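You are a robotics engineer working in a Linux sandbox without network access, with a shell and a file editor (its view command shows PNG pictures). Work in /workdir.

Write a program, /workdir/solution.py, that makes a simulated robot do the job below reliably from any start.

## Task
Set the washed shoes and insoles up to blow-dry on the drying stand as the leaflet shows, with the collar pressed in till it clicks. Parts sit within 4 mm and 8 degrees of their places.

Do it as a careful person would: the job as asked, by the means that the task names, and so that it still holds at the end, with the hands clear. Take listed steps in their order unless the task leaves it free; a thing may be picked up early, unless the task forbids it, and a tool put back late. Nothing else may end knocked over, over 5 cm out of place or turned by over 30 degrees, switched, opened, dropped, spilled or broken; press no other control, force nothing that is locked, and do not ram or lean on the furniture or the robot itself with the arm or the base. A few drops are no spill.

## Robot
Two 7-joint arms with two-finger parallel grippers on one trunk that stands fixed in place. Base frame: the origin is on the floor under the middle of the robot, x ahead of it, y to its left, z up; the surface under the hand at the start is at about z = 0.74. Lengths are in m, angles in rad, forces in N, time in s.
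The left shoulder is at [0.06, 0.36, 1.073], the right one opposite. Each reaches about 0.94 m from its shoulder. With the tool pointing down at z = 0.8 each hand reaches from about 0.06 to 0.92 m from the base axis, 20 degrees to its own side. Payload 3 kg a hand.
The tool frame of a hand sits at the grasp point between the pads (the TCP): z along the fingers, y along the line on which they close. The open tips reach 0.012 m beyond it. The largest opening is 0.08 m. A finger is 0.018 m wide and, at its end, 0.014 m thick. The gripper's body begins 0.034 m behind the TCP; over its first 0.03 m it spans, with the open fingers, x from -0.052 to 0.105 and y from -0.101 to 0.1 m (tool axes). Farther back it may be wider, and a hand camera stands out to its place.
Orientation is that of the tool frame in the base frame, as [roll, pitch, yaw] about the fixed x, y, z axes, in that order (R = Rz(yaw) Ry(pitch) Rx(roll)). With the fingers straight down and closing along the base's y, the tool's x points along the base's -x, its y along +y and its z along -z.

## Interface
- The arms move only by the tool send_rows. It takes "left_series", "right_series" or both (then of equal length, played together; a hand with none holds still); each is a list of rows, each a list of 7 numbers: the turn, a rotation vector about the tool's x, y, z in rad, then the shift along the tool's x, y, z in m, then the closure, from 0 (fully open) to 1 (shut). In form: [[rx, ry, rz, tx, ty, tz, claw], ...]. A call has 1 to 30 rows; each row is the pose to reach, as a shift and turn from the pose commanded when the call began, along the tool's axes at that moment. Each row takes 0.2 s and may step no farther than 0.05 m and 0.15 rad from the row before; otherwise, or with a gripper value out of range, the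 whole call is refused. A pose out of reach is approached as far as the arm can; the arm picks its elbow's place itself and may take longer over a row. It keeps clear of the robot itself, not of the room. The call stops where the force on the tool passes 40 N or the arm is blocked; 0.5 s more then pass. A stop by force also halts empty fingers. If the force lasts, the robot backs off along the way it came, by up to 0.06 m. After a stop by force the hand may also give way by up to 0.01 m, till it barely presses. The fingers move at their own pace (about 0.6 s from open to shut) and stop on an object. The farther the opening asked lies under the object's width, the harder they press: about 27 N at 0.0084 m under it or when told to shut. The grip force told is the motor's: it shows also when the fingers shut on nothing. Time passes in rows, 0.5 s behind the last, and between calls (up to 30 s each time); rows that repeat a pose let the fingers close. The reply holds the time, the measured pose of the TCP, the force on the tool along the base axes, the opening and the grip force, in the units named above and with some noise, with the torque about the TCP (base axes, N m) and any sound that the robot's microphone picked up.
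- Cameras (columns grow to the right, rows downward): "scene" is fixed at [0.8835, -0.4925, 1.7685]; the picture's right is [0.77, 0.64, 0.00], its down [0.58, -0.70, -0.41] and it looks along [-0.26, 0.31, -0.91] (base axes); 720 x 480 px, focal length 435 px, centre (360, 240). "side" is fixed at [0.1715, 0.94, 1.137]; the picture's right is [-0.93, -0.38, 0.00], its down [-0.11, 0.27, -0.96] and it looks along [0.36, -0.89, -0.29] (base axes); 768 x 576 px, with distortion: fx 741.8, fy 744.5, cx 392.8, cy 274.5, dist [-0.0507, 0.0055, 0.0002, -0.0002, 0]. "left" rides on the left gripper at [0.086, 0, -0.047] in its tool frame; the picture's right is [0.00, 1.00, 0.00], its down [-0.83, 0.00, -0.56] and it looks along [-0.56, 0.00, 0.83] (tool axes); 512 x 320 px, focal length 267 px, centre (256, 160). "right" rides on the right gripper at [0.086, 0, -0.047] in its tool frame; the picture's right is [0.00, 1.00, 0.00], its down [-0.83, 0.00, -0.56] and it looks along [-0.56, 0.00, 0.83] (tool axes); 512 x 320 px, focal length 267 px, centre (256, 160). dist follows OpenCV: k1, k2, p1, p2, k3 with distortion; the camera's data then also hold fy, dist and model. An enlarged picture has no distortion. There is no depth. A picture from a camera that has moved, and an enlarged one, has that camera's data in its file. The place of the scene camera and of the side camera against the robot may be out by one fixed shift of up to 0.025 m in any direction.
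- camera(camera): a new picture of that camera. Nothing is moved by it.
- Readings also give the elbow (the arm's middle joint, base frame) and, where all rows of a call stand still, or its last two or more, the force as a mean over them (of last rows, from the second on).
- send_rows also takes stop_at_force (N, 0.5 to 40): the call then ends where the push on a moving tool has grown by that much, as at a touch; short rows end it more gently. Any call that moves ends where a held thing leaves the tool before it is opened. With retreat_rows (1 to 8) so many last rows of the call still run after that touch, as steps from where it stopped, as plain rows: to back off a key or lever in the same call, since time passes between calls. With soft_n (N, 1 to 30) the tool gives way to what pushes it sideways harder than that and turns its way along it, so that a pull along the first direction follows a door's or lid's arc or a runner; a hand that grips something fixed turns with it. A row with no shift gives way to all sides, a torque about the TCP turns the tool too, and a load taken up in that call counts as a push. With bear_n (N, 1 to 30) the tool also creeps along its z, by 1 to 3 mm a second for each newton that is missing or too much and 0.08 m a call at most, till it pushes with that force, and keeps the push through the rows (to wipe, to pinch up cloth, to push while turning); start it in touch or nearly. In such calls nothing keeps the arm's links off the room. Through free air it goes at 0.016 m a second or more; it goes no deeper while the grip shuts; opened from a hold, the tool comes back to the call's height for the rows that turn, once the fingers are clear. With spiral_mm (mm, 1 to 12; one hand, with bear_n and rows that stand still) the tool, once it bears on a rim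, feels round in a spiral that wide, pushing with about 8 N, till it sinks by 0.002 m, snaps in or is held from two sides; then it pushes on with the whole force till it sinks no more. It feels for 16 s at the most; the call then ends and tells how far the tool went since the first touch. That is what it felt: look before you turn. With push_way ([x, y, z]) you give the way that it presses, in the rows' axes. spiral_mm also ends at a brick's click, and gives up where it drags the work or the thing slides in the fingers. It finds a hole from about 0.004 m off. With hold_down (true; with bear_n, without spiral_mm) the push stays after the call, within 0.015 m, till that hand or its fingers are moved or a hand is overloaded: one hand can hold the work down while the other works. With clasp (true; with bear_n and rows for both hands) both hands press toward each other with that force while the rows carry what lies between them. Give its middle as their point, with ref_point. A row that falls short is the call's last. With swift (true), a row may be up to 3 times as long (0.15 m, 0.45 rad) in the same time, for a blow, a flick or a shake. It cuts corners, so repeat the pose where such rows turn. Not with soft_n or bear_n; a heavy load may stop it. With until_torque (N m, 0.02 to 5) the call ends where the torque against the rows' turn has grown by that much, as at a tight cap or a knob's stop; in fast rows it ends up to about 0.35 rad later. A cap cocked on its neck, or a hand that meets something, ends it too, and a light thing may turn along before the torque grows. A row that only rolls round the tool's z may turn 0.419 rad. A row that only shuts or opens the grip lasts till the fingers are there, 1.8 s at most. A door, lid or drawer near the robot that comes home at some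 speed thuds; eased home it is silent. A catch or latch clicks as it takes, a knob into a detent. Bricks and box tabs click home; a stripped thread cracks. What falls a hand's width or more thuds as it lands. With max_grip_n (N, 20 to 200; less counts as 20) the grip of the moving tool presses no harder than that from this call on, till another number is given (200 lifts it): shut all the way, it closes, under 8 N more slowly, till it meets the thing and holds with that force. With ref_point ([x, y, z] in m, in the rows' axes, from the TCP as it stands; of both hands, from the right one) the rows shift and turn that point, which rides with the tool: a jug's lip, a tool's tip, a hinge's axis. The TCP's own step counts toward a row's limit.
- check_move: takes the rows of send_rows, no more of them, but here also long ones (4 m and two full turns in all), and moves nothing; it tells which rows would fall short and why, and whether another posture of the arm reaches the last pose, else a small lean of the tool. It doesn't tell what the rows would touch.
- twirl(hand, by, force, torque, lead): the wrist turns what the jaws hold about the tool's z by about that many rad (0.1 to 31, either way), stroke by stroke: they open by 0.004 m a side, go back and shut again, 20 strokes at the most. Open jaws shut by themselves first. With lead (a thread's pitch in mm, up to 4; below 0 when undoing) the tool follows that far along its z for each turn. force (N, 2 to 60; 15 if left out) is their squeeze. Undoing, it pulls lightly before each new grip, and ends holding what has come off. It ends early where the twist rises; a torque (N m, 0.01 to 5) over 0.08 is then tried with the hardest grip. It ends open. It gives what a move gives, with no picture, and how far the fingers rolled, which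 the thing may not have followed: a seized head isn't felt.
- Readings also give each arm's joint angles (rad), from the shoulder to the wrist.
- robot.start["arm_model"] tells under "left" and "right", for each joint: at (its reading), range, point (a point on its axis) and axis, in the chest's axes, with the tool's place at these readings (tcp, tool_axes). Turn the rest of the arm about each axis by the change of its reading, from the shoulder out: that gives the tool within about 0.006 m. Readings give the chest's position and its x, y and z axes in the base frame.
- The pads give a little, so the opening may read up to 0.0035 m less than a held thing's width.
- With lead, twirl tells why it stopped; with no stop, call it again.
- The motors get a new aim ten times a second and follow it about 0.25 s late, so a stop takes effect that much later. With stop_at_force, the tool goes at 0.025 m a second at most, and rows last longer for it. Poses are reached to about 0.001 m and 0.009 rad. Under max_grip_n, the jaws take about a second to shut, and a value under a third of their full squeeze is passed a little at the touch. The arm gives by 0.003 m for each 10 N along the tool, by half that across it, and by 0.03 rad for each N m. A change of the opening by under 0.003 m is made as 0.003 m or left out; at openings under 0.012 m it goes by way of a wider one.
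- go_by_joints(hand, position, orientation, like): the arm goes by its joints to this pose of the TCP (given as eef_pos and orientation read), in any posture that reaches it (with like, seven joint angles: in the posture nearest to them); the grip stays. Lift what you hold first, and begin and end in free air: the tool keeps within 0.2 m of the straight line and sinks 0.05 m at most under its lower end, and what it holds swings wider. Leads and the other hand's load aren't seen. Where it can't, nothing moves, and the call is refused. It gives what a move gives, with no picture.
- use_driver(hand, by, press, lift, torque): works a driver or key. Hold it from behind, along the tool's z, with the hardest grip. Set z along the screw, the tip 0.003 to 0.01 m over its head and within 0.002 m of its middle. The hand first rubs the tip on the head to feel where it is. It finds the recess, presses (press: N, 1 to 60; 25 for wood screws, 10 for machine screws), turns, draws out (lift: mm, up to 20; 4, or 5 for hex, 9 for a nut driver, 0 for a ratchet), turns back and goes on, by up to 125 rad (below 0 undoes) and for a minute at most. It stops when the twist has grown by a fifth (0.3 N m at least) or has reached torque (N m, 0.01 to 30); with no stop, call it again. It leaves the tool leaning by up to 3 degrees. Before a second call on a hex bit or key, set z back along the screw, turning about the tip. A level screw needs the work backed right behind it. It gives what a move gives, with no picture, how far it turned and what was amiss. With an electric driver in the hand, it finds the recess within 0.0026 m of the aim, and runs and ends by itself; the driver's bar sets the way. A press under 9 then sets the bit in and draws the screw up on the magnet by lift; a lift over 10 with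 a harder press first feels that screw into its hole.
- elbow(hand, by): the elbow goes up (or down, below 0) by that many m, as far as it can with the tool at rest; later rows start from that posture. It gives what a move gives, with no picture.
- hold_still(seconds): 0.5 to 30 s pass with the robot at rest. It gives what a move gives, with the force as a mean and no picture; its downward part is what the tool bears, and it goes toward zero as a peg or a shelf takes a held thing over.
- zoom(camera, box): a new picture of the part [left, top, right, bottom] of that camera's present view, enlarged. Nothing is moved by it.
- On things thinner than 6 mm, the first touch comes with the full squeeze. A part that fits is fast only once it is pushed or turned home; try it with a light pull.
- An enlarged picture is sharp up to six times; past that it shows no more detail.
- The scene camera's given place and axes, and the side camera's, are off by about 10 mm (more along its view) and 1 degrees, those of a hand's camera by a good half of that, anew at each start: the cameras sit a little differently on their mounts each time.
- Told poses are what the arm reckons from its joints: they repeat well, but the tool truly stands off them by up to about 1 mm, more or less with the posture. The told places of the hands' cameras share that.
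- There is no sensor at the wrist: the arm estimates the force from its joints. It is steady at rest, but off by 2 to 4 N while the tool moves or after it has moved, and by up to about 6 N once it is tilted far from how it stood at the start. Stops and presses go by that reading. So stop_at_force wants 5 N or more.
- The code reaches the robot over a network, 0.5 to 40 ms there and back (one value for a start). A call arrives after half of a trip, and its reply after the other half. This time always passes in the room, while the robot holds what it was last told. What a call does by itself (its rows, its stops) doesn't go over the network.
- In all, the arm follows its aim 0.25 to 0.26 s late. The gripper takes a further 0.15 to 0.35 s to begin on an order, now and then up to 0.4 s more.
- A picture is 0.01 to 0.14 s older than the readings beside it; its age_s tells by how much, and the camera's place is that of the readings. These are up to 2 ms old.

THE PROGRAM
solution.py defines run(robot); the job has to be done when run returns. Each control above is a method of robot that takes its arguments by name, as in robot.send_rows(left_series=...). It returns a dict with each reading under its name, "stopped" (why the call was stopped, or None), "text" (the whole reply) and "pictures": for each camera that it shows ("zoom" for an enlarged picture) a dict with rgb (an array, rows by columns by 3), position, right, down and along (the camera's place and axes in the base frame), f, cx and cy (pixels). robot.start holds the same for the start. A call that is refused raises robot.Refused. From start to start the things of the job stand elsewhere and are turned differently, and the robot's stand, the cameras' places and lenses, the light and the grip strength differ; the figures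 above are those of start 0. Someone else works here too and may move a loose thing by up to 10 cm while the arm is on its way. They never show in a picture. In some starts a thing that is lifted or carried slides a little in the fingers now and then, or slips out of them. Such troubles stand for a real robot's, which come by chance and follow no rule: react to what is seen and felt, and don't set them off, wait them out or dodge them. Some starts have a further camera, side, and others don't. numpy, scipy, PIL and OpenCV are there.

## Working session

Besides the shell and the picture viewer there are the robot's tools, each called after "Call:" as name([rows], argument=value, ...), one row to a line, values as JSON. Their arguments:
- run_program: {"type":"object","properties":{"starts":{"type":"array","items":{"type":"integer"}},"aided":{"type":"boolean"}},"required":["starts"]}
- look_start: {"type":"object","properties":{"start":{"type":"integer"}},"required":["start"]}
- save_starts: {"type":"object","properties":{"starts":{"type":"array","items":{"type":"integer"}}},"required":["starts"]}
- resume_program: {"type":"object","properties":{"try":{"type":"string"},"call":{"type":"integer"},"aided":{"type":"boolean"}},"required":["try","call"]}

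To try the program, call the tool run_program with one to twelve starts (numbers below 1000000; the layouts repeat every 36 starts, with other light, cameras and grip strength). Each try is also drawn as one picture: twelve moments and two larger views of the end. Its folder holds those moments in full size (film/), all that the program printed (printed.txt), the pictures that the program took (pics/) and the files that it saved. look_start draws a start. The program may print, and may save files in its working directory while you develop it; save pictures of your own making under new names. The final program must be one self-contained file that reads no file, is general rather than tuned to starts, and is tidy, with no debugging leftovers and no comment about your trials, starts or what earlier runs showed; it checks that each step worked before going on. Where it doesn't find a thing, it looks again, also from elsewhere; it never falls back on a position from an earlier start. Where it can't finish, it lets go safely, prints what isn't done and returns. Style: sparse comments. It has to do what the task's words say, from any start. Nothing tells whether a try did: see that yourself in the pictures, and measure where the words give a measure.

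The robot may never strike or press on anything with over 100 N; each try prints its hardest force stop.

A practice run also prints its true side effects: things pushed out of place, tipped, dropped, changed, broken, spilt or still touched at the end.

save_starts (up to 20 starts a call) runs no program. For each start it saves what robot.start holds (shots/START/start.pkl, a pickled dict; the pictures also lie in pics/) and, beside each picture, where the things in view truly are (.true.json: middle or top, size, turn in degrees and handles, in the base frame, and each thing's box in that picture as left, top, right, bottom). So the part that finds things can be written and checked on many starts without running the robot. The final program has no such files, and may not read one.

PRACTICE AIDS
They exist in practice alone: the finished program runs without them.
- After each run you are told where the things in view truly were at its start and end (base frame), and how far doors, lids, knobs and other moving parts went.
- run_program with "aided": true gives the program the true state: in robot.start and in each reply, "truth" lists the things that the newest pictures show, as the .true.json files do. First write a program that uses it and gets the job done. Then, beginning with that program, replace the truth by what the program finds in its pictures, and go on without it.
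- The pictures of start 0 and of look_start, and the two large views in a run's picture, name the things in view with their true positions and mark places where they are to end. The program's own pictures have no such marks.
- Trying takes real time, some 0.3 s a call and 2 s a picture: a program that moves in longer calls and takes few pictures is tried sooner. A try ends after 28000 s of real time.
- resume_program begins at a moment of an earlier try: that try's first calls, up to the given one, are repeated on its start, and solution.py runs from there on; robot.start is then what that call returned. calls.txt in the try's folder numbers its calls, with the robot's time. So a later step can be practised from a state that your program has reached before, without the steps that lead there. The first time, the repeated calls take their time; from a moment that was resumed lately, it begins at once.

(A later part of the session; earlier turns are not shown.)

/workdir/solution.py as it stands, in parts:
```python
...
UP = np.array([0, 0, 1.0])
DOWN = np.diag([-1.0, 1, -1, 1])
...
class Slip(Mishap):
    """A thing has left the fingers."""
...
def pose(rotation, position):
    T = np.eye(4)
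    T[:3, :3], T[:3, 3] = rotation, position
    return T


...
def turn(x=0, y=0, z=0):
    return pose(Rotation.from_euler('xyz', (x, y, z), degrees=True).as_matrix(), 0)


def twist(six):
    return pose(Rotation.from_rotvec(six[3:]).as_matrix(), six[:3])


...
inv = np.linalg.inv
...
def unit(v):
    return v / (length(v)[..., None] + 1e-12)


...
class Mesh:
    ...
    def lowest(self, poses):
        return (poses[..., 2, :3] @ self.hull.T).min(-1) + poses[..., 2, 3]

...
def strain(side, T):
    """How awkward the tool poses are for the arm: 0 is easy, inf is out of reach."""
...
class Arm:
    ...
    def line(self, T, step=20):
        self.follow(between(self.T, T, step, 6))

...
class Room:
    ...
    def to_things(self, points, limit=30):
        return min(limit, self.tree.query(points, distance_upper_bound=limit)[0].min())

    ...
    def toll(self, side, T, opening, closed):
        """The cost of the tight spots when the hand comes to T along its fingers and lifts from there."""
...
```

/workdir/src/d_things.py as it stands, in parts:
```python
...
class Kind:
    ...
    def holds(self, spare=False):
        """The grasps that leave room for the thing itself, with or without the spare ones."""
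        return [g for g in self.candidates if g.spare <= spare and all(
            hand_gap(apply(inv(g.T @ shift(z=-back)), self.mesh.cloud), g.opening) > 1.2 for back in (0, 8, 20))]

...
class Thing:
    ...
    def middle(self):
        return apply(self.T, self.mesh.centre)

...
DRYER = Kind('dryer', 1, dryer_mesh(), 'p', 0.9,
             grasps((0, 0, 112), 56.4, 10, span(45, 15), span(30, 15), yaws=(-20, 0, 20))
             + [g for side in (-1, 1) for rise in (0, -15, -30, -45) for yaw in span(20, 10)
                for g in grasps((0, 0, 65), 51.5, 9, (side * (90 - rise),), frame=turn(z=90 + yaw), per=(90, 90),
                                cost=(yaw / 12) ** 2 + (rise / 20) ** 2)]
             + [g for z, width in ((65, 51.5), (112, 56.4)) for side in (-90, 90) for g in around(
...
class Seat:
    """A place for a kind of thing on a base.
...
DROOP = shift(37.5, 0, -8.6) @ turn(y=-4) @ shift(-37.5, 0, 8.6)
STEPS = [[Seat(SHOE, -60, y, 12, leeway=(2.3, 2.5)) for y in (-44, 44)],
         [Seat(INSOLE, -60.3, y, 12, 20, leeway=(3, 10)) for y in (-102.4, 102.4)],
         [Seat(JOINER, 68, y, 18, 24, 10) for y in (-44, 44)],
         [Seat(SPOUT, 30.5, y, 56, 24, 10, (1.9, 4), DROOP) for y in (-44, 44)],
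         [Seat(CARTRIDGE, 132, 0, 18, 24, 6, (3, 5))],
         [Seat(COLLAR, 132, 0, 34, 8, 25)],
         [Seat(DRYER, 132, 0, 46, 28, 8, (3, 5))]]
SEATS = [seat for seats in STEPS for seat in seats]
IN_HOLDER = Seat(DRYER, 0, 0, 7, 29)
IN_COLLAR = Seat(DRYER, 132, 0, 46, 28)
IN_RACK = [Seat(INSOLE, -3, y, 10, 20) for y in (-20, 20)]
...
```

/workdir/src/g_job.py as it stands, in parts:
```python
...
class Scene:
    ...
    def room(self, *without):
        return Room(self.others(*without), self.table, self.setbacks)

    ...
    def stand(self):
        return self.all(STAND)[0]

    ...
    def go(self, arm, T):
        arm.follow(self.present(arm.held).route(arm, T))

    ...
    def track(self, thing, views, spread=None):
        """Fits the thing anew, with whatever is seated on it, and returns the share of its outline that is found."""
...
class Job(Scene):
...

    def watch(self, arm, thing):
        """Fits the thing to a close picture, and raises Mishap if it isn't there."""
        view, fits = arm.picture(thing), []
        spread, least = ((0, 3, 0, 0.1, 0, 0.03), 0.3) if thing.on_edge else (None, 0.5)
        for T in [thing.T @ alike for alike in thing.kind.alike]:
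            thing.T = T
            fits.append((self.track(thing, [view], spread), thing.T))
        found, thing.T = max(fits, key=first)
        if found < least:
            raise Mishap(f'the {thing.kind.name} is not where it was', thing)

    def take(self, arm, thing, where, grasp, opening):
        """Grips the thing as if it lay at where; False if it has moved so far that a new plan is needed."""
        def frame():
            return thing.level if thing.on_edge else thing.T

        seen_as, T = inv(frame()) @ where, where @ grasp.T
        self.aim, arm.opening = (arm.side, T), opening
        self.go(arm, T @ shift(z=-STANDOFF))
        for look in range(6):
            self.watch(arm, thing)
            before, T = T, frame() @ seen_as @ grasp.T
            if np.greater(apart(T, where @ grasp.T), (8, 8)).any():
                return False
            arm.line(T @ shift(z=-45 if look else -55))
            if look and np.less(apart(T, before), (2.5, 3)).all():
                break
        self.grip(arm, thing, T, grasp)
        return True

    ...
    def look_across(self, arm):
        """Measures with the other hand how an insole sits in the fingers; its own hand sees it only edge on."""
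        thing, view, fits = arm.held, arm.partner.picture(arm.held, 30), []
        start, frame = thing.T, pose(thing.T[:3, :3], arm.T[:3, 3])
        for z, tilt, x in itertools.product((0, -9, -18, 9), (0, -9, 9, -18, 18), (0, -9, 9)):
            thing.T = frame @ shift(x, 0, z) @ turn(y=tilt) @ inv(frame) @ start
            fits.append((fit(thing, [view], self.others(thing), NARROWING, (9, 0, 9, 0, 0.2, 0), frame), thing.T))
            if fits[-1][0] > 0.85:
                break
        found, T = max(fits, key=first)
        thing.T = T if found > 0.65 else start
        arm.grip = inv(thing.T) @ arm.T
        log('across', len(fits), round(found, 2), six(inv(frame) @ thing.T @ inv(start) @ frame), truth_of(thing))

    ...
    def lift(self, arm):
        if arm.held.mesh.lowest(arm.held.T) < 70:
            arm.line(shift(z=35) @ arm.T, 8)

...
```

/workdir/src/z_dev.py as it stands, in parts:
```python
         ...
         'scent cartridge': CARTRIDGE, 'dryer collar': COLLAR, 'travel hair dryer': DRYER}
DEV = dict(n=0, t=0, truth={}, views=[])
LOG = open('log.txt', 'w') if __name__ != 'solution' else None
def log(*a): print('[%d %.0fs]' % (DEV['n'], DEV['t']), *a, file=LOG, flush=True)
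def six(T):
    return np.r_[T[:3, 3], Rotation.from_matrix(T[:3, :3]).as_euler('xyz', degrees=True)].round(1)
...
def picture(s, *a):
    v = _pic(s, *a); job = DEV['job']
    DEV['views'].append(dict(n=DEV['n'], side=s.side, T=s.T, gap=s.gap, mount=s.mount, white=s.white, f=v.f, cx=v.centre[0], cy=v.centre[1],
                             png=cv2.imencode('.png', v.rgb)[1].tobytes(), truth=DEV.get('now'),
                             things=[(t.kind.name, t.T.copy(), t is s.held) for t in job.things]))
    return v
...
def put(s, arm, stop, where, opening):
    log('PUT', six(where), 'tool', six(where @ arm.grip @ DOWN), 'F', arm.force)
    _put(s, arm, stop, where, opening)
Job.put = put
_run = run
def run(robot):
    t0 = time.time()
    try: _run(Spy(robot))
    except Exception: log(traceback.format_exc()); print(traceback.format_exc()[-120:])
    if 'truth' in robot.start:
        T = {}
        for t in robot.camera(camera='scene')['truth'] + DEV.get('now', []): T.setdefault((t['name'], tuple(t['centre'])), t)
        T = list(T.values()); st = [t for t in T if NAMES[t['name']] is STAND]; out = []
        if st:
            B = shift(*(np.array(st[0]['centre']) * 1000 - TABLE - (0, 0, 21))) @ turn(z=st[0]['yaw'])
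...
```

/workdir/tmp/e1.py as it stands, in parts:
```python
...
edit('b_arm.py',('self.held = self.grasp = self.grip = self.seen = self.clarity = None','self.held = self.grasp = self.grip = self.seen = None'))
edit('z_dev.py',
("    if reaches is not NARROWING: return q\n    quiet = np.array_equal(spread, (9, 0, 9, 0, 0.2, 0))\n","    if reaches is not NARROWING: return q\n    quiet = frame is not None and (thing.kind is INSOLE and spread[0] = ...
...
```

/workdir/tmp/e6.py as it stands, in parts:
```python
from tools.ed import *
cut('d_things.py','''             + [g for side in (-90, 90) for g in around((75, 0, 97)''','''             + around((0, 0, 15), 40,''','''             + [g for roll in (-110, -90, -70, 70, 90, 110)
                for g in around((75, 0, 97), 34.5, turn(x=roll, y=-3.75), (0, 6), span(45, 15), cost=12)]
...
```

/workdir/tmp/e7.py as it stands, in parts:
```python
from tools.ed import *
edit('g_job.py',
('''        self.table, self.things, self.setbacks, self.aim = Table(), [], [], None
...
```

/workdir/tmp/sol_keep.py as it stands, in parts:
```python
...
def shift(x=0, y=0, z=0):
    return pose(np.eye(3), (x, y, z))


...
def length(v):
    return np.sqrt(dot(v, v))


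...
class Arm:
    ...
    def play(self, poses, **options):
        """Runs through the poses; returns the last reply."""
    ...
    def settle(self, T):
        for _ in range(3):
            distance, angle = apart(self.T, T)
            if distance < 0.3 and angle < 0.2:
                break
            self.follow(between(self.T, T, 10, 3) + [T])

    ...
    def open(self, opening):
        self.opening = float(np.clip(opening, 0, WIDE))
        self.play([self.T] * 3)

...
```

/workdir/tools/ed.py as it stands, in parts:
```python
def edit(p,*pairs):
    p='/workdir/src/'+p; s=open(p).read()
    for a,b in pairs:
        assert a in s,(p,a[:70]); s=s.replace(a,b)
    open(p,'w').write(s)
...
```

View /workdir/tmp/m.png

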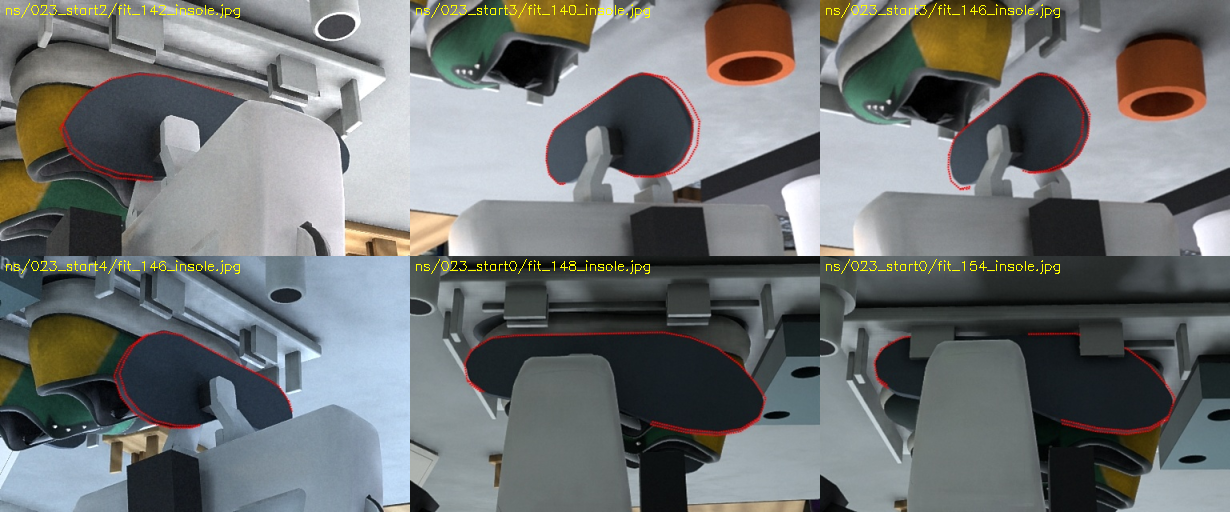

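```bash
cd /workdir; sed -n '/^\[101 /,/^\[119 /p' runs/023_start2/log.txt | cut -c1-150; sed -n '/^\[134 /,/^\[158 /p' runs/023_start0/log.txt | cut -c1-150 | grep -v grip;  sed -n '/^\[134 /,/^\[154 /p' runs/023_start4/log.txt | cut -c1-150 | grep -v grip; grep "fit insole 3" runs/023_start[04]/log.txt | cut -c1-130
```

```text
[134 220s]   open left 0 -> gap 3.5 F [-0.8  0.2  0.3] q [ 0.2   0.65 -0.22  1.96  0.25  0.56 -1.64]
[135 220s] PUT [ 490.6 -105.3   12.1   -6.    -0.   167.3] tool [ 504.4 -112.2   46.2   -6.    -0.   167.3] F [-0.8  0.2  0.3]
[140 235s]  fit stand 1 q 0.92 [453.8   6.9  -0.    0.   -0.  167.3] moved 0.2 0.0
[142 235s] across 60 0.8 [ 1.   0.   1.2  0.  -0.3  0. ] truth-est [-0.6  0.4 -0.6] tilt 6/6
[146 239s]  fit stand 1 q 0.93 [453.8   7.2  -0.    0.   -0.  167.3] moved 0.2 0.1
[148 239s] across 1 0.9 [ 0.2 -0.   0.1  0.   0.1  0. ] truth-est [-0.4  0.2 -1.2] tilt 6/6
[152 245s]   rows {'stop_at_force': 7} F [-0.6 -0.1 -1. ] gap 0.0035 STOP stopped in row 9 (left hand): FORCE []
[152 245s] touch: left 4.0
[154 245s] across 1 0.89 [-0.  -0.  -0.4  0.  -0.2  0. ] truth-est [-0.2  0.5 -0.8] tilt 6/6
[154 245s] put: left 3.6
[155 246s]   open left 11 -> gap 10.5 F [-0.3 -1.6 -0.2] q [ 0.68  0.74  0.16  1.74 -0.29  0.74 -2.34]
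[157 249s]  fit stand 1 q 0.93 [453.7   7.   -0.    0.   -0.  167.3] moved 0.2 0.0
[158 249s]  fit insole 1 q 0.58 [ 490.3 -104.8   12.    -2.2   -0.   166.3] moved 1.4 2.4
runs/023_start0/log.txt:[417 633s]  fit insole 3 q 0.87 [ 491.6 -107.4   12.    -2.7   -0.   167.6] moved 2.9 1.4
runs/023_start0/log.txt:[417 633s]  fit insole 3 q 0.53 [536.2  92.4  12.    0.6  -0.  166.4] moved 1.0 1.2
runs/023_start4/log.txt:[406 580s]  fit insole 3 q 0.58 [842.6  34.3  12.    1.8  -0.  -82.4] moved 3.2 3.1
runs/023_start4/log.txt:[406 580s]  fit insole 3 q 0.57 [640.3   3.   12.    0.9  -0.  -81.7] moved 2.9 1.9
```

```bash
cd /workdir; for s in 0 2 3 4; do echo == $s; grep -E "END spout|TRUE spout|fit spout 3|fit stand 3|TRUE joiner" runs/023_start$s/log.txt | tail -9| cut -c1-130; done; cat tmp/drift.py
```

```text
== 0
[417 633s]  fit stand 3 q 0.76 [454.1   7.2  -0.    0.   -0.  167.2] moved 0.6 0.0
[417 633s]  fit spout 3 q 0.88 [434.4  57.1  53.9   0.2  -5.1 167.3] moved 1.4 1.1
[417 633s]  fit spout 3 q 0.86 [415.2 -27.4  54.3  -0.3  -4.  169.7] moved 1.7 2.0
[420 646s] END spout [0.7 1.1]
[420 646s] END spout [1.9 2.5]
[420 646s] TRUE joiner [-1.1 -1.1  0. ] 0 3
[420 646s] TRUE joiner [-1.  -0.8  0. ] 0 2
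[420 646s] TRUE spout [-2.6 -0.9 -2.5] 1.0 4
[420 646s] TRUE spout [-3.  -2.8 -2.5] 3.0 4
== 2
[363 653s] END spout None
[363 653s] END spout [0.5 0.1]
[363 653s] TRUE joiner [-0.2  1.2  0. ] 0 0
[363 653s] TRUE joiner [-0.8  1.2  0. ] 0 3
[363 653s] TRUE spout [-3.2 88.5 -2.5] 0.0 4
[363 653s] TRUE spout [-3.2  0.5 -2.5] 0.0 4
== 3
[418 562s]  fit stand 3 q 0.77 [628.   54.4  -0.    0.    0.  -88.7] moved 0.5 0.0
[418 562s]  fit spout 3 q 0.80 [585.2  23.1  54.2  -0.3  -4.  -89.4] moved 1.2 0.6
[418 562s]  fit spout 3 q 0.83 [674.1  26.5  54.    0.4  -3.8 -90.2] moved 0.9 0.9
[420 570s] END spout [1.2 0.8]
[420 570s] END spout [1.8 1.5]
[420 570s] TRUE joiner [0.3 0.8 0. ] 0 2
[420 570s] TRUE joiner [-1.2  0.8  0. ] 0 3
[420 570s] TRUE spout [-1.2  0.5 -2.5] -1.0 4
[420 570s] TRUE spout [-2.6  1.5 -2.5] -1.0 4
== 4
[172 270s]  fit spout 3 q 0.82 [ 653.7 -335.5   -0.    -0.     0.   -71.2] moved 0.6 0.0
[406 580s]  fit spout 3 q 0.91 [797.4 -62.5  53.7   0.7  -4.3 -79.4] moved 1.6 2.0
[406 580s]  fit spout 3 q 0.90 [711.9 -76.4  54.   -0.1  -4.  -82.4] moved 2.0 0.6
[503 864s] END spout [1.5 1.1]
[503 864s] END spout [0.8 2. ]
[503 864s] TRUE joiner [0.1 0.8 0. ] 0 2
[503 864s] TRUE joiner [-0.1  0.9  0. ] 0 3
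[503 864s] TRUE spout [-1.7  2.  -2.5] -1.0 4
[503 864s] TRUE spout [-2.2  0.1 -2.5] 1.0 4
import pickle,sys,glob,re,numpy as np
for r in sorted(sum([glob.glob('runs/'+a+'*') for a in sys.argv[1:]],[])):
    try: V=pickle.load(open(r+'/views.pkl','rb'))
    except Exception: continue
    if not glob.glob(r+'/calls.txt'): continue
    tm={int(l.split()[0]):float(l.split()[1]) for l in open(r+'/calls.txt') if l[0].isdigit()}
    S={}
    for v in V:
        st=[t for t in v['truth'] or [] if t['name']=='drying stand']
        if not st: continue
        st=st[0]; a=np.radians(st['yaw']); R=np.array([[np.cos(a),np.sin(a)],[-np.sin(a),np.cos(a)]])
        for t in v['truth']:
            if t['name']=='air spout' and 0.82<t['centre'][2]<0.824 and t['tilt']>2:
                p=R@(np.array(t['centre'][:2])-st['centre'][:2])*1000; k=np.sign(p[1]); y=(t['yaw']-st['yaw']+180)%360-180
                L=S.setdefault(k,[]); L.append((tm.get(v['n'],0),y,p[1]-44*k))
    for k,L in S.items():
        L=np.array(L); t0=L[0,0]; out=[];last=None
        for t,y,d in L:
            if y!=last: out.append('%ds:%d'%(t-t0,y)); last=y
        print(r[5:],int(k),' '.join(out),'| %ds dy %.1f -> %.1f'%(L[-1,0]-t0,L[0,2],L[-1,2]))
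```

```bash
cd /workdir; sed -n '/TAKE .* spout/,/placed/p' runs/023_start3/log.txt | head -24 | cut -c1-190; sed -n 228,242p runs/023_start3/calls.txt | cut -c1-120
```

```text
[213 297s] TAKE right spout grasp [  17.    0.   47.    0.    0. -180.] opening 40 tool [ 403.6 -191.6   47.    -0.    -0.  -178.1]
[215 303s]  fit spout 1 q 0.79 [ 386.4 -192.5    0.     0.     0.     2.3] moved 0.4 0.4
[217 304s]  fit spout 1 q 0.77 [ 386.4 -192.5    0.    -0.     0.     2.4] moved 0.0 0.2
[223 312s]   open right 0 -> gap 20.8 F [-0.8  0.3  1.3] q [-0.03  0.27  0.36  2.72 -0.53  0.2  -2.34]
[224 312s]  grip spout q 0.76 delta [ 0.4 -0.1 -0.7  0.2  0.1 -0. ]
[224 312s] PUT [672.6  24.6  56.    0.   -0.  -88.8] tool [673.    7.6 102.7  -0.    0.   91.2] F [-0.8  0.3  1.3]
[227 318s]  fit stand 1 q 0.91 [628.   54.4  -0.    0.   -0.  -88.7] moved 0.2 0.1
[228 318s] regrip 0.84 0.85 [-0.3  0.   0.4  0.2  0.2 -0. ]
[232 321s]  fit stand 1 q 0.89 [628.3  54.4  -0.    0.   -0.  -88.7] moved 0.3 0.0
[233 321s] regrip 0.84 0.84 [-0.  -0.   0.   0.1 -0.3 -0.1]
[237 327s] touch: left -0.4
[238 329s]   rows {'bear_n': 10} F [-3.  -1.  10.4] gap 0.0208 STOP  []
[238 329s] put: left -0.4
[239 331s]   open right 32.8 -> gap 32.6 F [-0.3  0.1  1.7] q [ 0.27  0.83  0.35  1.48 -0.33  0.89 -0.87]
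[241 333s]  fit stand 1 q 0.88 [627.8  54.2  -0.    0.   -0.  -88.6] moved 0.6 0.1
[242 333s]  fit spout 1 q 0.85 [673.4  26.1  53.4   0.   -4.  -89.2] moved 1.2 0.6
[242 333s] placed [-0.8  1.   0.1 -0.  -0.  -0.6] [1.3 0.6] truth-est [0.1 0.6 0.2] tilt 4/4
[242 333s] TAKE right spout grasp [ 17.   0.  47. -20.   0.   0.] opening 40 tool [ 662.8 -251.4   47.   -20.     0.    92.9]
[244 339s]  fit spout 1 q 0.96 [ 663.2 -268.5    0.    -0.     0.    92.8] moved 0.5 0.1
[246 340s]  fit spout 1 q 0.93 [ 663.2 -268.7    0.    -0.     0.    92.8] moved 0.2 0.0
[252 348s]   open right 0 -> gap 19.8 F [-0.8  0.2  1.4] q [ 0.07  0.62  0.03  2.14 -0.63  0.05 -0.9 ]
[253 348s]  grip spout q 0.98 delta [ 0.2 -0.3  0.1  0.3 -0.1 -0.3]
[253 348s] PUT [ 555. -225.    0.    0.    0.  -60.] tool [ 563.5 -239.8   46.9  -20.     0.   -60. ] F [-0.8  0.2  1.4]
[257 357s] regrip 0.85 0.91 [-0.1 -0.  -0.8 -0.1 -2.5  0.2]
228 317.7 s zoom
229 319.6 s send_rows
230 320.5 s send_rows
231 321.4 s send_rows
232 321.4 s camera
233 321.5 s zoom
234 322.9 s send_rows
235 323.9 s send_rows
236 324.8 s send_rows
237 327.1 s send_rows
238 329.2 s send_rows
239 331.1 s send_rows
240 333.2 s send_rows
241 333.2 s camera
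242 333.3 s zoom
```

```bash
cd /workdir; cp solution.py tmp/sol_keep.py; cat src/[a-f]_*.py > solution.py; cat >> solution.py <<'EOF'

def run(robot):
    arm, other = Arm(robot, 'right'), Arm(robot, 'left')
    arm.partner, other.partner, arm.opening = other, arm, 0
    home = arm.T.copy()
    def tell(tag):
        T = robot.camera(camera='right')['truth']
        print(tag, [(t['name'][:4], [round(1000 * v) for v in t['centre']], t['yaw'], t['tilt']) for t in T if t['name'] in ('air spout', 'pipe joiner', 'drying stand') and length(np.array(t['centre'][:2]) - (0.66, 0.02)) < 0.05], arm.force)
    for push, down in ((2.0, 0), (3.0, 0), (-2, 0), (2.5, 1)):
        arm.settle(shift(z=1.0) @ home)
        arm.settle(shift(0, -push, 1.0) @ home); arm.play([shift(0, -push, 1.0) @ home] * 3)
        arm.play([shift(0, -push, -down) @ home] * 4)
        tell('held %s' % push)
        arm.open(34)
        tell('  open')
        robot.hold_still(seconds=10); tell('  10')
        robot.hold_still(seconds=30); tell('  40')
        arm.settle(shift(0, 1, -1) @ home); arm.open(0)
EOF
```

```text
(no output)
```

Call:
resume_program(try="runs/023_start3", call=238, aided=true)

```text
start 3: the program ran to its end; ended at 549 s after 76 calls; force stops 0; side effects: air spout0 is still touched; picture: runs/025_start3/film.png
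truly, at the start (base frame, m): drying stand middle [0.628, 0.055, 0.761], turned -89.0 degrees; washed green shoe middle [0.455, 0.346, 0.774], turned -42.0 degrees; washed insole middle [0.716, 0.365, 0.782], turned -90.0 degrees; pipe joiner middle [0.576, -0.216, 0.771], turned -150.0 degrees; air spout middle [0.386, -0.192, 0.768], turned 3.0 degrees; washed green shoe middle [0.625, 0.352, 0.774], turned -85.0 degrees; washed insole middle [0.756, 0.365, 0.782], turned -90.0 degrees; pipe joiner middle [0.499, -0.254, 0.771], turned 63.0 degrees; air spout middle [0.663, -0.268, 0.768], turned 93.0 degrees; scent cartridge middle [0.364, -0.265, 0.751], turned -36.0 degrees; travel hair dryer middle [0.762, -0.275, 0.817], turned -117.0 degrees; dryer collar middle [0.427, 0.084, 0.76], turned 47.0 degrees; wooden insole holder middle [0.738, 0.365, 0.76], turned -90.0 degrees; leaflet middle [0.93, 0.08, 0.873], turned -90.0 degrees; wooden dryer holder middle [0.782, -0.235, 0.758], turned -117.0 degrees
truly, at the end (base frame, m): drying stand middle [0.628, 0.055, 0.761], turned -89.0 degrees; washed green shoe middle [0.671, 0.114, 0.786], turned -89.0 degrees; washed insole middle [0.523, 0.113, 0.784], turned -89.0 degrees; pipe joiner middle [0.586, -0.014, 0.789], turned -136.0 degrees; air spout middle [0.674, 0.028, 0.822], turned -89.0 degrees; washed green shoe middle [0.583, 0.114, 0.786], turned -89.0 degrees; washed insole middle [0.731, 0.118, 0.784], turned -89.0 degrees; pipe joiner middle [0.674, -0.012, 0.789], turned 81.0 degrees; air spout middle [0.663, -0.268, 0.768], turned 93.0 degrees; scent cartridge middle [0.364, -0.265, 0.751], turned -36.0 degrees; travel hair dryer middle [0.762, -0.275, 0.817], turned -117.0 degrees;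 dryer collar middle [0.427, 0.084, 0.76], turned 47.0 degrees; leaflet middle [0.93, 0.08, 0.873], turned -90.0 degrees; wooden dryer holder middle [0.782, -0.235, 0.758], turned -117.0 degrees; wooden insole holder middle [0.738, 0.365, 0.76], turned -90.0 degrees
held 2.0 [('dryi', [628, 55, 761], -89.0, 0), ('air ', [674, 24, 825], -89.0, 0), ('pipe', [674, -13, 789], 80.0, 1)] [-1.8  4.3  3.8]
  open [('dryi', [628, 55, 761], -89.0, 0), ('air ', [673, 28, 822], -89.0, 4), ('pipe', [674, -12, 789], 80.0, 3)] [-0.7  0.4  1.7]
  10 [('dryi', [628, 55, 761], -89.0, 0), ('air ', [673, 28, 822], -89.0, 4), ('pipe', [674, -12, 789], 80.0, 3)] [-0.7  0.4  1.7]
  40 [('dryi', [628, 55, 761], -89.0, 0), ('air ', [673, 28, 822], -89.0, 4), ('pipe', [674, -12, 789], 80.0, 3)] [-0.7  0.4  1.7]
held 3.0 [('dryi', [628, 55, 761], -89.0, 0), ('air ', [674, 25, 825], -89.0, 2), ('pipe', [673, -13, 790], 81.0, 1)] [0.4 5.  1.8]
  open [('dryi', [628, 55, 761], -89.0, 0), ('air ', [674, 28, 822], -90.0, 5), ('pipe', [673, -12, 789], 80.0, 3)] [-0.2  0.2  1.4]
  10 [('dryi', [628, 55, 761], -89.0, 0), ('air ', [674, 28, 822], -90.0, 5), ('pipe', [673, -12, 789], 80.0, 3)] [-0.2  0.2  1.4]
  40 [('dryi', [628, 55, 761], -89.0, 0), ('air ', [674, 28, 822], -90.0, 5), ('pipe', [673, -12, 789], 80.0, 3)] [-0.2  0.2  1.4]
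held -2 [('dryi', [628, 55, 761], -89.0, 0), ('air ', [673, 29, 824], -89.0, 4), ('pipe', [673, -11, 791], 82.0, 4)] [ 2.1 -3.4  1.7]
  open [('dryi', [628, 55, 761], -89.0, 0), ('air ', [674, 28, 822], -89.0, 5), ('pipe', [674, -12, 789], 80.0, 3)] [1.1 0.4 1.7]
  10 [('dryi', [628, 55, 761], -89.0, 0), ('air ', [674, 28, 822], -89.0, 5), ('pipe', [674, -12, 789], 80.0, 3)] [1.1 0.4 1.7]
  40 [('dryi', [628, 55, 761], -89.0, 0), ('air ', [674, 28, 822], -89.0, 5), ('pipe', [674, -12, 789], 80.0, 3)] [1.1 0.4 1.7]
held 2.5 [('dryi', [628, 55, 761], -89.0, 0), ('air ', [674, 25, 823], -89.0, 3), ('pipe', [673, -13, 789], 81.0, 1)] [0.6 3.6 3.1]
  open [('dryi', [628, 55, 761], -89.0, 0), ('air ', [673, 28, 822], -90.0, 4), ('pipe', [673, -12, 789], 80.0, 3)] [0.1 1.2 1. ]
  10 [('dryi', [628, 55, 761], -89.0, 0), ('air ', [673, 28, 822], -90.0, 4), ('pipe', [673, -12, 789], 80.0, 3)] [0.1 1.2 1. ]
  40 [('dryi', [628, 55, 761], -89.0, 0), ('air ', [673, 28, 822], -90.0, 4), ('pipe', [673, -12, 789], 80.0, 3)] [0.1 1.2 1. ]
```

```bash
cd /workdir; cat > tmp/e8.py <<'EOF'
from tools.ed import *
edit('d_things.py',
('''STEPS = [[''','''LIST = shift(20) @ turn(y=1.8) @ shift(-20)
STEPS = [['''),
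('leeway=(3, 10))','leeway=(2.2, 10))'),
('(1.9, 4), DROOP)','(2.2, 2.8), DROOP)'),
('Seat(DRYER, 132, 0, 46, 28, 8, (3, 5))','Seat(DRYER, 132, 0, 46, 28, 8, (2, 4), LIST)'),
('IN_HOLDER = Seat(DRYER, 0, 0, 7, 29)','IN_HOLDER = Seat(DRYER, 0, 0, 7, 29, sag=LIST)'),
('IN_COLLAR = Seat(DRYER, 132, 0, 46, 28)','IN_COLLAR = Seat(DRYER, 132, 0, 46, 28, sag=LIST)'),
)
edit('g_job.py',
('''    def watch(self, arm, thing):
        """Fits the thing to a close picture, and raises Mishap if it isn't there."""
        view, fits = arm.picture(thing), []
        spread, least = ((0, 3, 0, 0.1, 0, 0.03), 0.3) if thing.on_edge else (None, 0.5)
''','''    def watch(self, arm, thing, both=False):
        """Fits the thing to a close picture of one hand or of both, and raises Mishap if it isn't there."""
        views, fits = [hand.picture(thing) for hand in (arm, arm.partner)[:1 + both]], []
        spread, least = ((4 * both, 3, 0, 0.1, 0, 0.03), 0.3) if thing.on_edge else (None, 0.5)
'''),
('self.track(thing, [view], spread), thing.T))','self.track(thing, views, spread), thing.T))'),
('''        self.watch(arm, thing)
        if base: log''','''        self.watch(arm, thing, watched)
        if base: log'''),
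('(9, 0, 9, 0, 0.2, 0), frame), thing.T))','(9, 1, 9, 0, 0.2, 0), frame), thing.T))'),
('''        thing.T = T if found > 0.65 else start
        arm.grip = inv(thing.T) @ arm.T
''','''        thing.T = T @ shift(y=(inv(T) @ start)[1, 3]) if found > 0.65 else start
        arm.grip = inv(thing.T) @ arm.T
'''),
)
edit('z_dev.py',
('''    log('PUT', six(where), 'tool', six(where @ arm.grip @ DOWN), 'F', arm.force)
''','''    log('PUT', six(where), 'tool', six(where @ arm.grip @ DOWN), 'F', arm.force)
    th = arm.held
    if th.kind.name in FUMBLE and stop.seat in SEATS:
        FUMBLE.remove(th.kind.name); rng = np.random.default_rng(int(1e3 * abs(th.T[0, 3])))
        s.lift(arm); room = s.room(th)
        for k in range(300):
            spot = np.r_[th.middle[:2] + rng.uniform() * (s.stand.middle - th.middle)[:2] + rng.normal(size=2) * (30 + k / 2), 0]
            R = twist(np.r_[0, 0, 0, unit(np.r_[rng.normal(size=2), 0]) * np.radians(rng.uniform(35, 70))]) @ pose(th.T[:3, :3], 0)
            R[:3, 3] = spot - R[:3, :3] @ th.mesh.centre; R[2, 3] += 45 - th.mesh.lowest(R)
            if s.table.holds(spot, 110) and room.to_things([spot + 15 * UP], 200) > th.mesh.radius + 10 and room.toll(arm.side, R @ arm.grip, 80, 80) < 3 and strain(arm.side, R @ arm.grip) < 3: break
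        s.go(arm, R @ arm.grip); arm.held = None; arm.open(80); arm.line(arm.T @ shift(z=-60))
        raise Slip('FUMBLED ' + th.kind.name, th)
'''),
("DEV = dict(","FUMBLE = []\nDEV = dict("),
)
EOF
./py tmp/e8.py; cat > build.sh <<'EOF'
#!/bin/bash
cd /workdir
if [ "$1" = final ]; then cat src/[a-y]_*.py > solution.py; else cat src/[a-z]_*.py > solution.py; [ -n "$1" ] && echo "FUMBLE += '$1'.split(',')" >> solution.py; fi
python3 -c "import solution"
EOF
./build.sh shoe,insole,joiner,spout,cartridge,collar; rm -rf bak/src4; cp -r src bak/src4
```

```text
(no output)
```

Call:
run_program(starts=[1,3,8,11], aided=true)

```text
start 1: the program ran to its end; ended at 145 s after 70 calls; force stops 0; side effects: none; picture: runs/026_start1/film.png
truly, at the start (base frame, m): drying stand middle [0.676, -0.043, 0.761], turned -94.0 degrees; washed green shoe middle [0.442, 0.276, 0.774], turned 86.0 degrees; washed insole middle [0.764, 0.294, 0.782], turned -93.0 degrees; pipe joiner middle [0.627, -0.291, 0.771], turned 7.0 degrees; air spout middle [0.588, -0.534, 0.768], turned -28.0 degrees; washed green shoe middle [0.639, 0.277, 0.774], turned -63.0 degrees; washed insole middle [0.804, 0.292, 0.782], turned -93.0 degrees; pipe joiner middle [0.45, -0.309, 0.771], turned 118.0 degrees; air spout middle [0.467, -0.064, 0.768], turned 178.0 degrees; scent cartridge middle [0.538, -0.296, 0.751], turned 53.0 degrees; travel hair dryer middle [0.765, -0.454, 0.761], turned 96.0 degrees; dryer collar middle [0.591, -0.429, 0.76], turned -85.0 degrees; wooden dryer holder middle [0.738, -0.29, 0.758], turned -90.0 degrees; wooden insole holder middle [0.785, 0.293, 0.76], turned -93.0 degrees; leaflet middle [0.917, -0.04, 0.873], turned -90.0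 degrees
truly, at the end (base frame, m): drying stand middle [0.676, -0.043, 0.761], turned -94.0 degrees; washed green shoe middle [0.442, 0.276, 0.774], turned 86.0 degrees; washed insole middle [0.764, 0.294, 0.782], turned -93.0 degrees; pipe joiner middle [0.627, -0.291, 0.771], turned 7.0 degrees; air spout middle [0.588, -0.534, 0.768], turned -28.0 degrees; washed green shoe middle [0.607, 0.32, 0.774], turned -63.0 degrees; washed insole middle [0.804, 0.292, 0.782], turned -93.0 degrees; pipe joiner middle [0.45, -0.309, 0.771], turned 118.0 degrees; air spout middle [0.467, -0.064, 0.768], turned 178.0 degrees; scent cartridge middle [0.538, -0.296, 0.751], turned 53.0 degrees; travel hair dryer middle [0.765, -0.454, 0.761], turned 96.0 degrees; dryer collar middle [0.591, -0.429, 0.76], turned -85.0 degrees; wooden insole holder middle [0.785, 0.293, 0.76], turned -93.0 degrees
Cannot go on: the left arm did not get there: out of reach
Not in place: shoe, shoe, insole, insole, joiner, joiner, spout, spout, cartridge, collar, dryer
sho 302.2/31/0 sho 328.4/31/0 ins 327.5/1/3 ins 282.7/1/3 joi 184.1/0/0 joi 198.6/0/0 spo 172.6/-88/0 spo 257.4/-88/0 car 177.9/-33/0 col 267.5/0/0 dry 274.4/-170/85
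real 63 robot 145 calls 69

start 3: the program ran to its end; ended at 322 s after 195 calls; force stops 0; side effects: none; picture: runs/026_start3/film.png
truly, at the start (base frame, m): drying stand middle [0.628, 0.055, 0.761], turned -89.0 degrees; washed green shoe middle [0.455, 0.346, 0.774], turned -42.0 degrees; washed insole middle [0.716, 0.365, 0.782], turned -90.0 degrees; pipe joiner middle [0.576, -0.216, 0.771], turned -150.0 degrees; air spout middle [0.386, -0.192, 0.768], turned 3.0 degrees; washed green shoe middle [0.625, 0.352, 0.774], turned -85.0 degrees; washed insole middle [0.756, 0.365, 0.782], turned -90.0 degrees; pipe joiner middle [0.499, -0.254, 0.771], turned 63.0 degrees; air spout middle [0.663, -0.268, 0.768], turned 93.0 degrees; scent cartridge middle [0.364, -0.265, 0.751], turned -36.0 degrees; travel hair dryer middle [0.762, -0.275, 0.817], turned -117.0 degrees; dryer collar middle [0.427, 0.084, 0.76], turned 47.0 degrees; wooden insole holder middle [0.738, 0.365, 0.76], turned -90.0 degrees; leaflet middle [0.93, 0.08, 0.873], turned -90.0 degrees; wooden dryer holder middle [0.782, -0.235, 0.758], turned -117.0 degrees
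truly, at the end (base frame, m): drying stand middle [0.628, 0.055, 0.761], turned -89.0 degrees; washed green shoe middle [0.669, 0.109, 0.786], turned -88.0 degrees; washed insole middle [0.73, 0.12, 0.784], turned -89.0 degrees; pipe joiner middle [0.576, -0.216, 0.771], turned -150.0 degrees; air spout middle [0.386, -0.192, 0.768], turned 3.0 degrees; washed green shoe middle [0.584, 0.113, 0.786], turned -89.0 degrees; washed insole middle [0.418, 0.364, 0.742], turned -75.0 degrees; pipe joiner middle [0.499, -0.254, 0.771], turned 63.0 degrees; air spout middle [0.663, -0.268, 0.768], turned 93.0 degrees; scent cartridge middle [0.364, -0.265, 0.751], turned -36.0 degrees; travel hair dryer middle [0.762, -0.275, 0.817], turned -117.0 degrees; dryer collar middle [0.427, 0.084, 0.76], turned 47.0 degrees
Cannot go on: the right arm did not get there: out of reach
Not in place: insole, joiner, joiner, spout, spout, cartridge, collar, dryer
sho 1.4/0/0 sho 6.6/1/0 ins 205.5/0/5 ins 2.9/0/5 joi 203.2/0/0 joi 226.5/0/0 spo 298.6/92/0 spo 298.9/-178/0 car 326.5/53/0 col 261.5/0/0 dry 206.9/-28/2
real 140 robot 322 calls 194

start 8: the program ran to its end; ended at 1428 s after 782 calls; force stops 0; side effects: none; picture: runs/026_start8/film.png
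truly, at the start (base frame, m): drying stand middle [0.554, 0.13, 0.761], turned -179.0 degrees; washed green shoe middle [0.357, 0.423, 0.774], turned 146.0 degrees; washed insole middle [0.73, 0.396, 0.782], turned -86.0 degrees; pipe joiner middle [0.509, -0.111, 0.771], turned 98.0 degrees; air spout middle [0.451, -0.227, 0.768], turned -11.0 degrees; washed green shoe middle [0.642, 0.391, 0.774], turned -92.0 degrees; washed insole middle [0.77, 0.399, 0.782], turned -86.0 degrees; pipe joiner middle [0.403, -0.12, 0.771], turned 88.0 degrees; air spout middle [0.588, -0.103, 0.768], turned -55.0 degrees; scent cartridge middle [0.56, -0.239, 0.751], turned -124.0 degrees; travel hair dryer middle [0.731, -0.196, 0.817], turned -102.0 degrees; dryer collar middle [0.673, -0.371, 0.76], turned -40.0 degrees; wooden dryer holder middle [0.74, -0.152, 0.758], turned -102.0 degrees; wooden insole holder middle [0.751, 0.397, 0.76], turned -86.0 degrees
truly, at the end (base frame, m): drying stand middle [0.554, 0.13, 0.761], turned -179.0 degrees; washed green shoe middle [0.612, 0.175, 0.786], turned -179.0 degrees; washed insole middle [0.618, 0.028, 0.784], turned -179.0 degrees; pipe joiner middle [0.486, 0.173, 0.789], turned 65.0 degrees; air spout middle [0.528, 0.085, 0.822], turned -180.0 degrees; washed green shoe middle [0.613, 0.088, 0.786], turned -179.0 degrees; washed insole middle [0.613, 0.235, 0.784], turned -179.0 degrees; pipe joiner middle [0.488, 0.085, 0.789], turned 148.0 degrees; air spout middle [0.525, 0.173, 0.822], turned -179.0 degrees; scent cartridge middle [0.421, 0.127, 0.769], turned 1.0 degrees; travel hair dryer middle [0.378, 0.127, 0.855], turned -179.0 degrees; dryer collar middle [0.422, 0.127, 0.794], turned -46.0 degrees
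All parts are in place.
sho 0.9/0/0 sho 1.7/0/0 ins 1.8/0/3 ins 2.0/0/5 joi 0.8/0/2 joi 1.2/0/3 spo 3.4/0/4 spo 4.5/-1/4 car 1.3/0/0 col 0.7/0/0 dry 1.6/0/2
real 563 robot 1428 calls 781

start 11: the program ran to its end; ended at 397 s after 205 calls; force stops 0; side effects: none; picture: runs/026_start11/film.png
truly, at the start (base frame, m): drying stand middle [0.551, 0.076, 0.761], turned -7.0 degrees; washed green shoe middle [0.536, 0.378, 0.774], turned -126.0 degrees; washed insole middle [0.817, 0.401, 0.782], turned -90.0 degrees; pipe joiner middle [0.751, -0.331, 0.771], turned -120.0 degrees; air spout middle [0.806, 0.023, 0.768], turned -134.0 degrees; washed green shoe middle [0.733, 0.333, 0.774], turned -79.0 degrees; washed insole middle [0.857, 0.4, 0.782], turned -90.0 degrees; pipe joiner middle [0.537, -0.233, 0.771], turned -144.0 degrees; air spout middle [0.525, -0.127, 0.768], turned -176.0 degrees; scent cartridge middle [0.639, -0.166, 0.751], turned -171.0 degrees; travel hair dryer middle [0.85, -0.172, 0.817], turned -87.0 degrees; dryer collar middle [0.736, -0.189, 0.76], turned -158.0 degrees; wooden insole holder middle [0.839, 0.401, 0.76], turned -90.0 degrees; wooden dryer holder middle [0.847, -0.127, 0.758], turned -87.0 degrees; leaflet middle [1.014, 0.16, 0.873], turned -92.0 degrees
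truly, at the end (base frame, m): drying stand middle [0.551, 0.076, 0.761], turned -7.0 degrees; washed green shoe middle [0.497, 0.126, 0.786], turned -6.0 degrees; washed insole middle [0.701, 0.344, 0.742], turned -102.0 degrees; pipe joiner middle [0.751, -0.331, 0.771], turned -120.0 degrees; air spout middle [0.806, 0.023, 0.768], turned -134.0 degrees; washed green shoe middle [0.486, 0.039, 0.786], turned -6.0 degrees; washed insole middle [0.857, 0.4, 0.782], turned -90.0 degrees; pipe joiner middle [0.537, -0.233, 0.771], turned -144.0 degrees; air spout middle [0.525, -0.127, 0.768], turned -176.0 degrees; scent cartridge middle [0.639, -0.166, 0.751], turned -171.0 degrees; travel hair dryer middle [0.85, -0.172, 0.817], turned -87.0 degrees; dryer collar middle [0.736, -0.189, 0.76], turned -158.0 degrees
Cannot go on: the insole cannot be found
Not in place: insole, insole, joiner, joiner, spout, spout, cartridge, collar, dryer
sho 0.9/1/0 sho 1.1/1/0 ins 427.1/-95/90 ins 256.9/-95/90 joi 268.7/0/0 joi 355.6/0/0 spo 173.2/-169/0 spo 244.9/-127/0 car 230.7/16/0 col 257.0/0/0 dry 262.2/-80/2
real 161 robot 397 calls 204
```

```bash
cd /workdir; for s in 1 3; do echo == $s; grep -E "MISHAP|SHORT|plan|TAKE|find|PUT" runs/026_start$s/log.txt | tail -n +16 | cut -c1-260 | uniq -f2 | head -24; done
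```

```text
== 1
[32 74s] plan shoe 12.1 1 Stop
[32 74s] TAKE left shoe grasp [14.  0. 40.  0.  0.  0.] opening 71.5 tool [645.2 264.6  40.   -0.    0.  -63.4]
[43 91s] PUT [724.2  14.   12.    0.   -0.  -93.7] tool [723.3   0.1  51.7   0.   -0.  -93.7] F [-0.2  1.2  3.2]
[47 98s] MISHAP FUMBLED shoe
[53 110s] find shoe 1.13 [606.7 319.3   0.    0.    0.  -63. ]
[59 132s]   SHORT ['left hand out of reach, approached as far as the arm can: row 18 (row 18: joint 2, 7 at its end (1 is at the shoulder); short by 0.003 m and 0.122 rad)']
[59 132s] MISHAP the left arm did not get there: out of reach
[60 133s]   SHORT ['left hand out of reach, approached as far as the arm can: row 3 (row 3: joint 2, 7 at its end (1 is at the shoulder); short by 0.004 m and 0.122 rad)']
[60 133s] MISHAP the left arm did not get there: out of reach
[61 134s]   SHORT ['left hand out of reach, approached as far as the arm can: row 3 (row 3: joint 2, 7 at its end (1 is at the shoulder); short by 0.007 m and 0.105 rad)']
[61 134s] MISHAP the left arm did not get there: out of reach
[62 136s]   SHORT ['left hand out of reach, approached as far as the arm can: row 3 (row 3: joint 2, 7 at its end (1 is at the shoulder); short by 0.011 m and 0.105 rad)']
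[62 136s] MISHAP the left arm did not get there: out of reach
[63 137s]   SHORT ['left hand out of reach, approached as far as the arm can: row 3 (row 3: joint 2, 7 at its end (1 is at the shoulder); short by 0.016 m and 0.105 rad)']
[63 137s] MISHAP the left arm did not get there: out of reach
[64 138s]   SHORT ['left hand out of reach, approached as far as the arm can: row 3 (row 3: joint 2, 7 at its end (1 is at the shoulder); short by 0.012 m and 0.122 rad)']
[64 138s] MISHAP the left arm did not get there: out of reach
[65 139s]   SHORT ['left hand out of reach, approached as far as the arm can: row 3 (row 3: joint 2, 7 at its end (1 is at the shoulder); short by 0.023 m and 0.105 rad)']
[65 139s] MISHAP the left arm did not get there: out of reach
[66 141s]   SHORT ['left hand out of reach, approached as far as the arm can: row 3 (row 3: joint 2, 7 at its end (1 is at the shoulder); short by 0.031 m and 0.105 rad)']
[66 141s] MISHAP the left arm did not get there: out of reach
[67 142s]   SHORT ['left hand out of reach, approached as far as the arm can: row 3 (row 3: joint 2, 7 at its end (1 is at the shoulder); short by 0.016 m and 0.105 rad)']
[67 142s] MISHAP the left arm did not get there: out of reach
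[68 143s]   SHORT ['left hand out of reach, approached as far as the arm can: row 3 (row 3: joint 2, 7 at its end (1 is at the shoulder); short by 0.024 m and 0.122 rad)']
== 3
[32 72s] plan shoe 12.0 1 Stop
[32 72s] TAKE left shoe grasp [14.  0. 40.  0.  0.  0.] opening 71.5 tool [464.3 338.4  40.    0.    0.  -42.4]
[43 89s] PUT [670.7 115.7  12.    0.   -0.  -88.7] tool [671.1 101.7  52.2   0.   -0.  -88.7] F [ 0.7 -0.6  0.5]
[45 93s] MISHAP the shoe slipped out of the fingers
[53 111s] find shoe 1.3 [367.1 324.9   0.    0.   -0.  -50.8]
[59 125s] find shoe 1.28 [367.6 325.5   0.    0.    0.  -51.2]
[59 125s] plan shoe 13.2 1 Stop
[59 125s] TAKE left shoe grasp [14.  0. 40.  0. 15.  0.] opening 71.5 tool [376.4 314.6  40.    0.   15.  -51.2]
[70 141s] PUT [670.7 115.7  12.    0.   -0.  -88.7] tool [671.1 101.8  51.7   0.   15.  -88.7] F [ 1.7 -0.1  1.1]
[88 160s] plan shoe 15.9 1 Stop
[88 160s] TAKE left shoe grasp [14.  0. 40. 10.  0.  0.] opening 71.5 tool [625.9 339.1  40.   10.    0.  -85.7]
[97 170s] PUT [583.3 113.9  12.    0.   -0.  -88.7] tool [583.6 100.   51.9  10.   -0.  -88.7] F [ 1.3 -0.5 -0.7]
[114 187s] plan insole 15.4 1 Stop
[114 187s] TAKE left insole grasp [-15.   0.  34.   0.   0.   0.] opening 20 tool [758.6 380.9  44.    0.    0.  -89.4]
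[125 202s] PUT [729.2 117.8  12.   -3.   -0.  -88.7] tool [730.6 132.8  45.2  -3.   -0.  -88.7] F [ 0.3 -0.9  0. ]
[129 211s] MISHAP FUMBLED insole
[135 223s] find insole 0.77 [219.3  93.2   0.2 -88.7   4.1  91.3]
[142 240s] find insole 0.87 [222.9 -23.7  34.6 119.5   2.6 -92.9]
[142 240s] plan insole 14.9 1 Stop
[142 240s] TAKE left insole grasp [10.  0. 39.  0.  0.  0.] opening 20 tool [718.6 355.7  49.    0.    0.  -89.5]
[153 256s] PUT [728.6 117.8  12.1  -6.   -0.  -88.7] tool [733.  107.9  50.5  -6.   -0.  -88.7] F [1.6 0.6 1.1]
[175 280s] plan insole inf 0 []
[175 280s] MISHAP there is no way to bring the insole to its place
[183 301s] find insole 0.82 [238.2 129.7  46.5 121.7  -6.1 -80.1]
```

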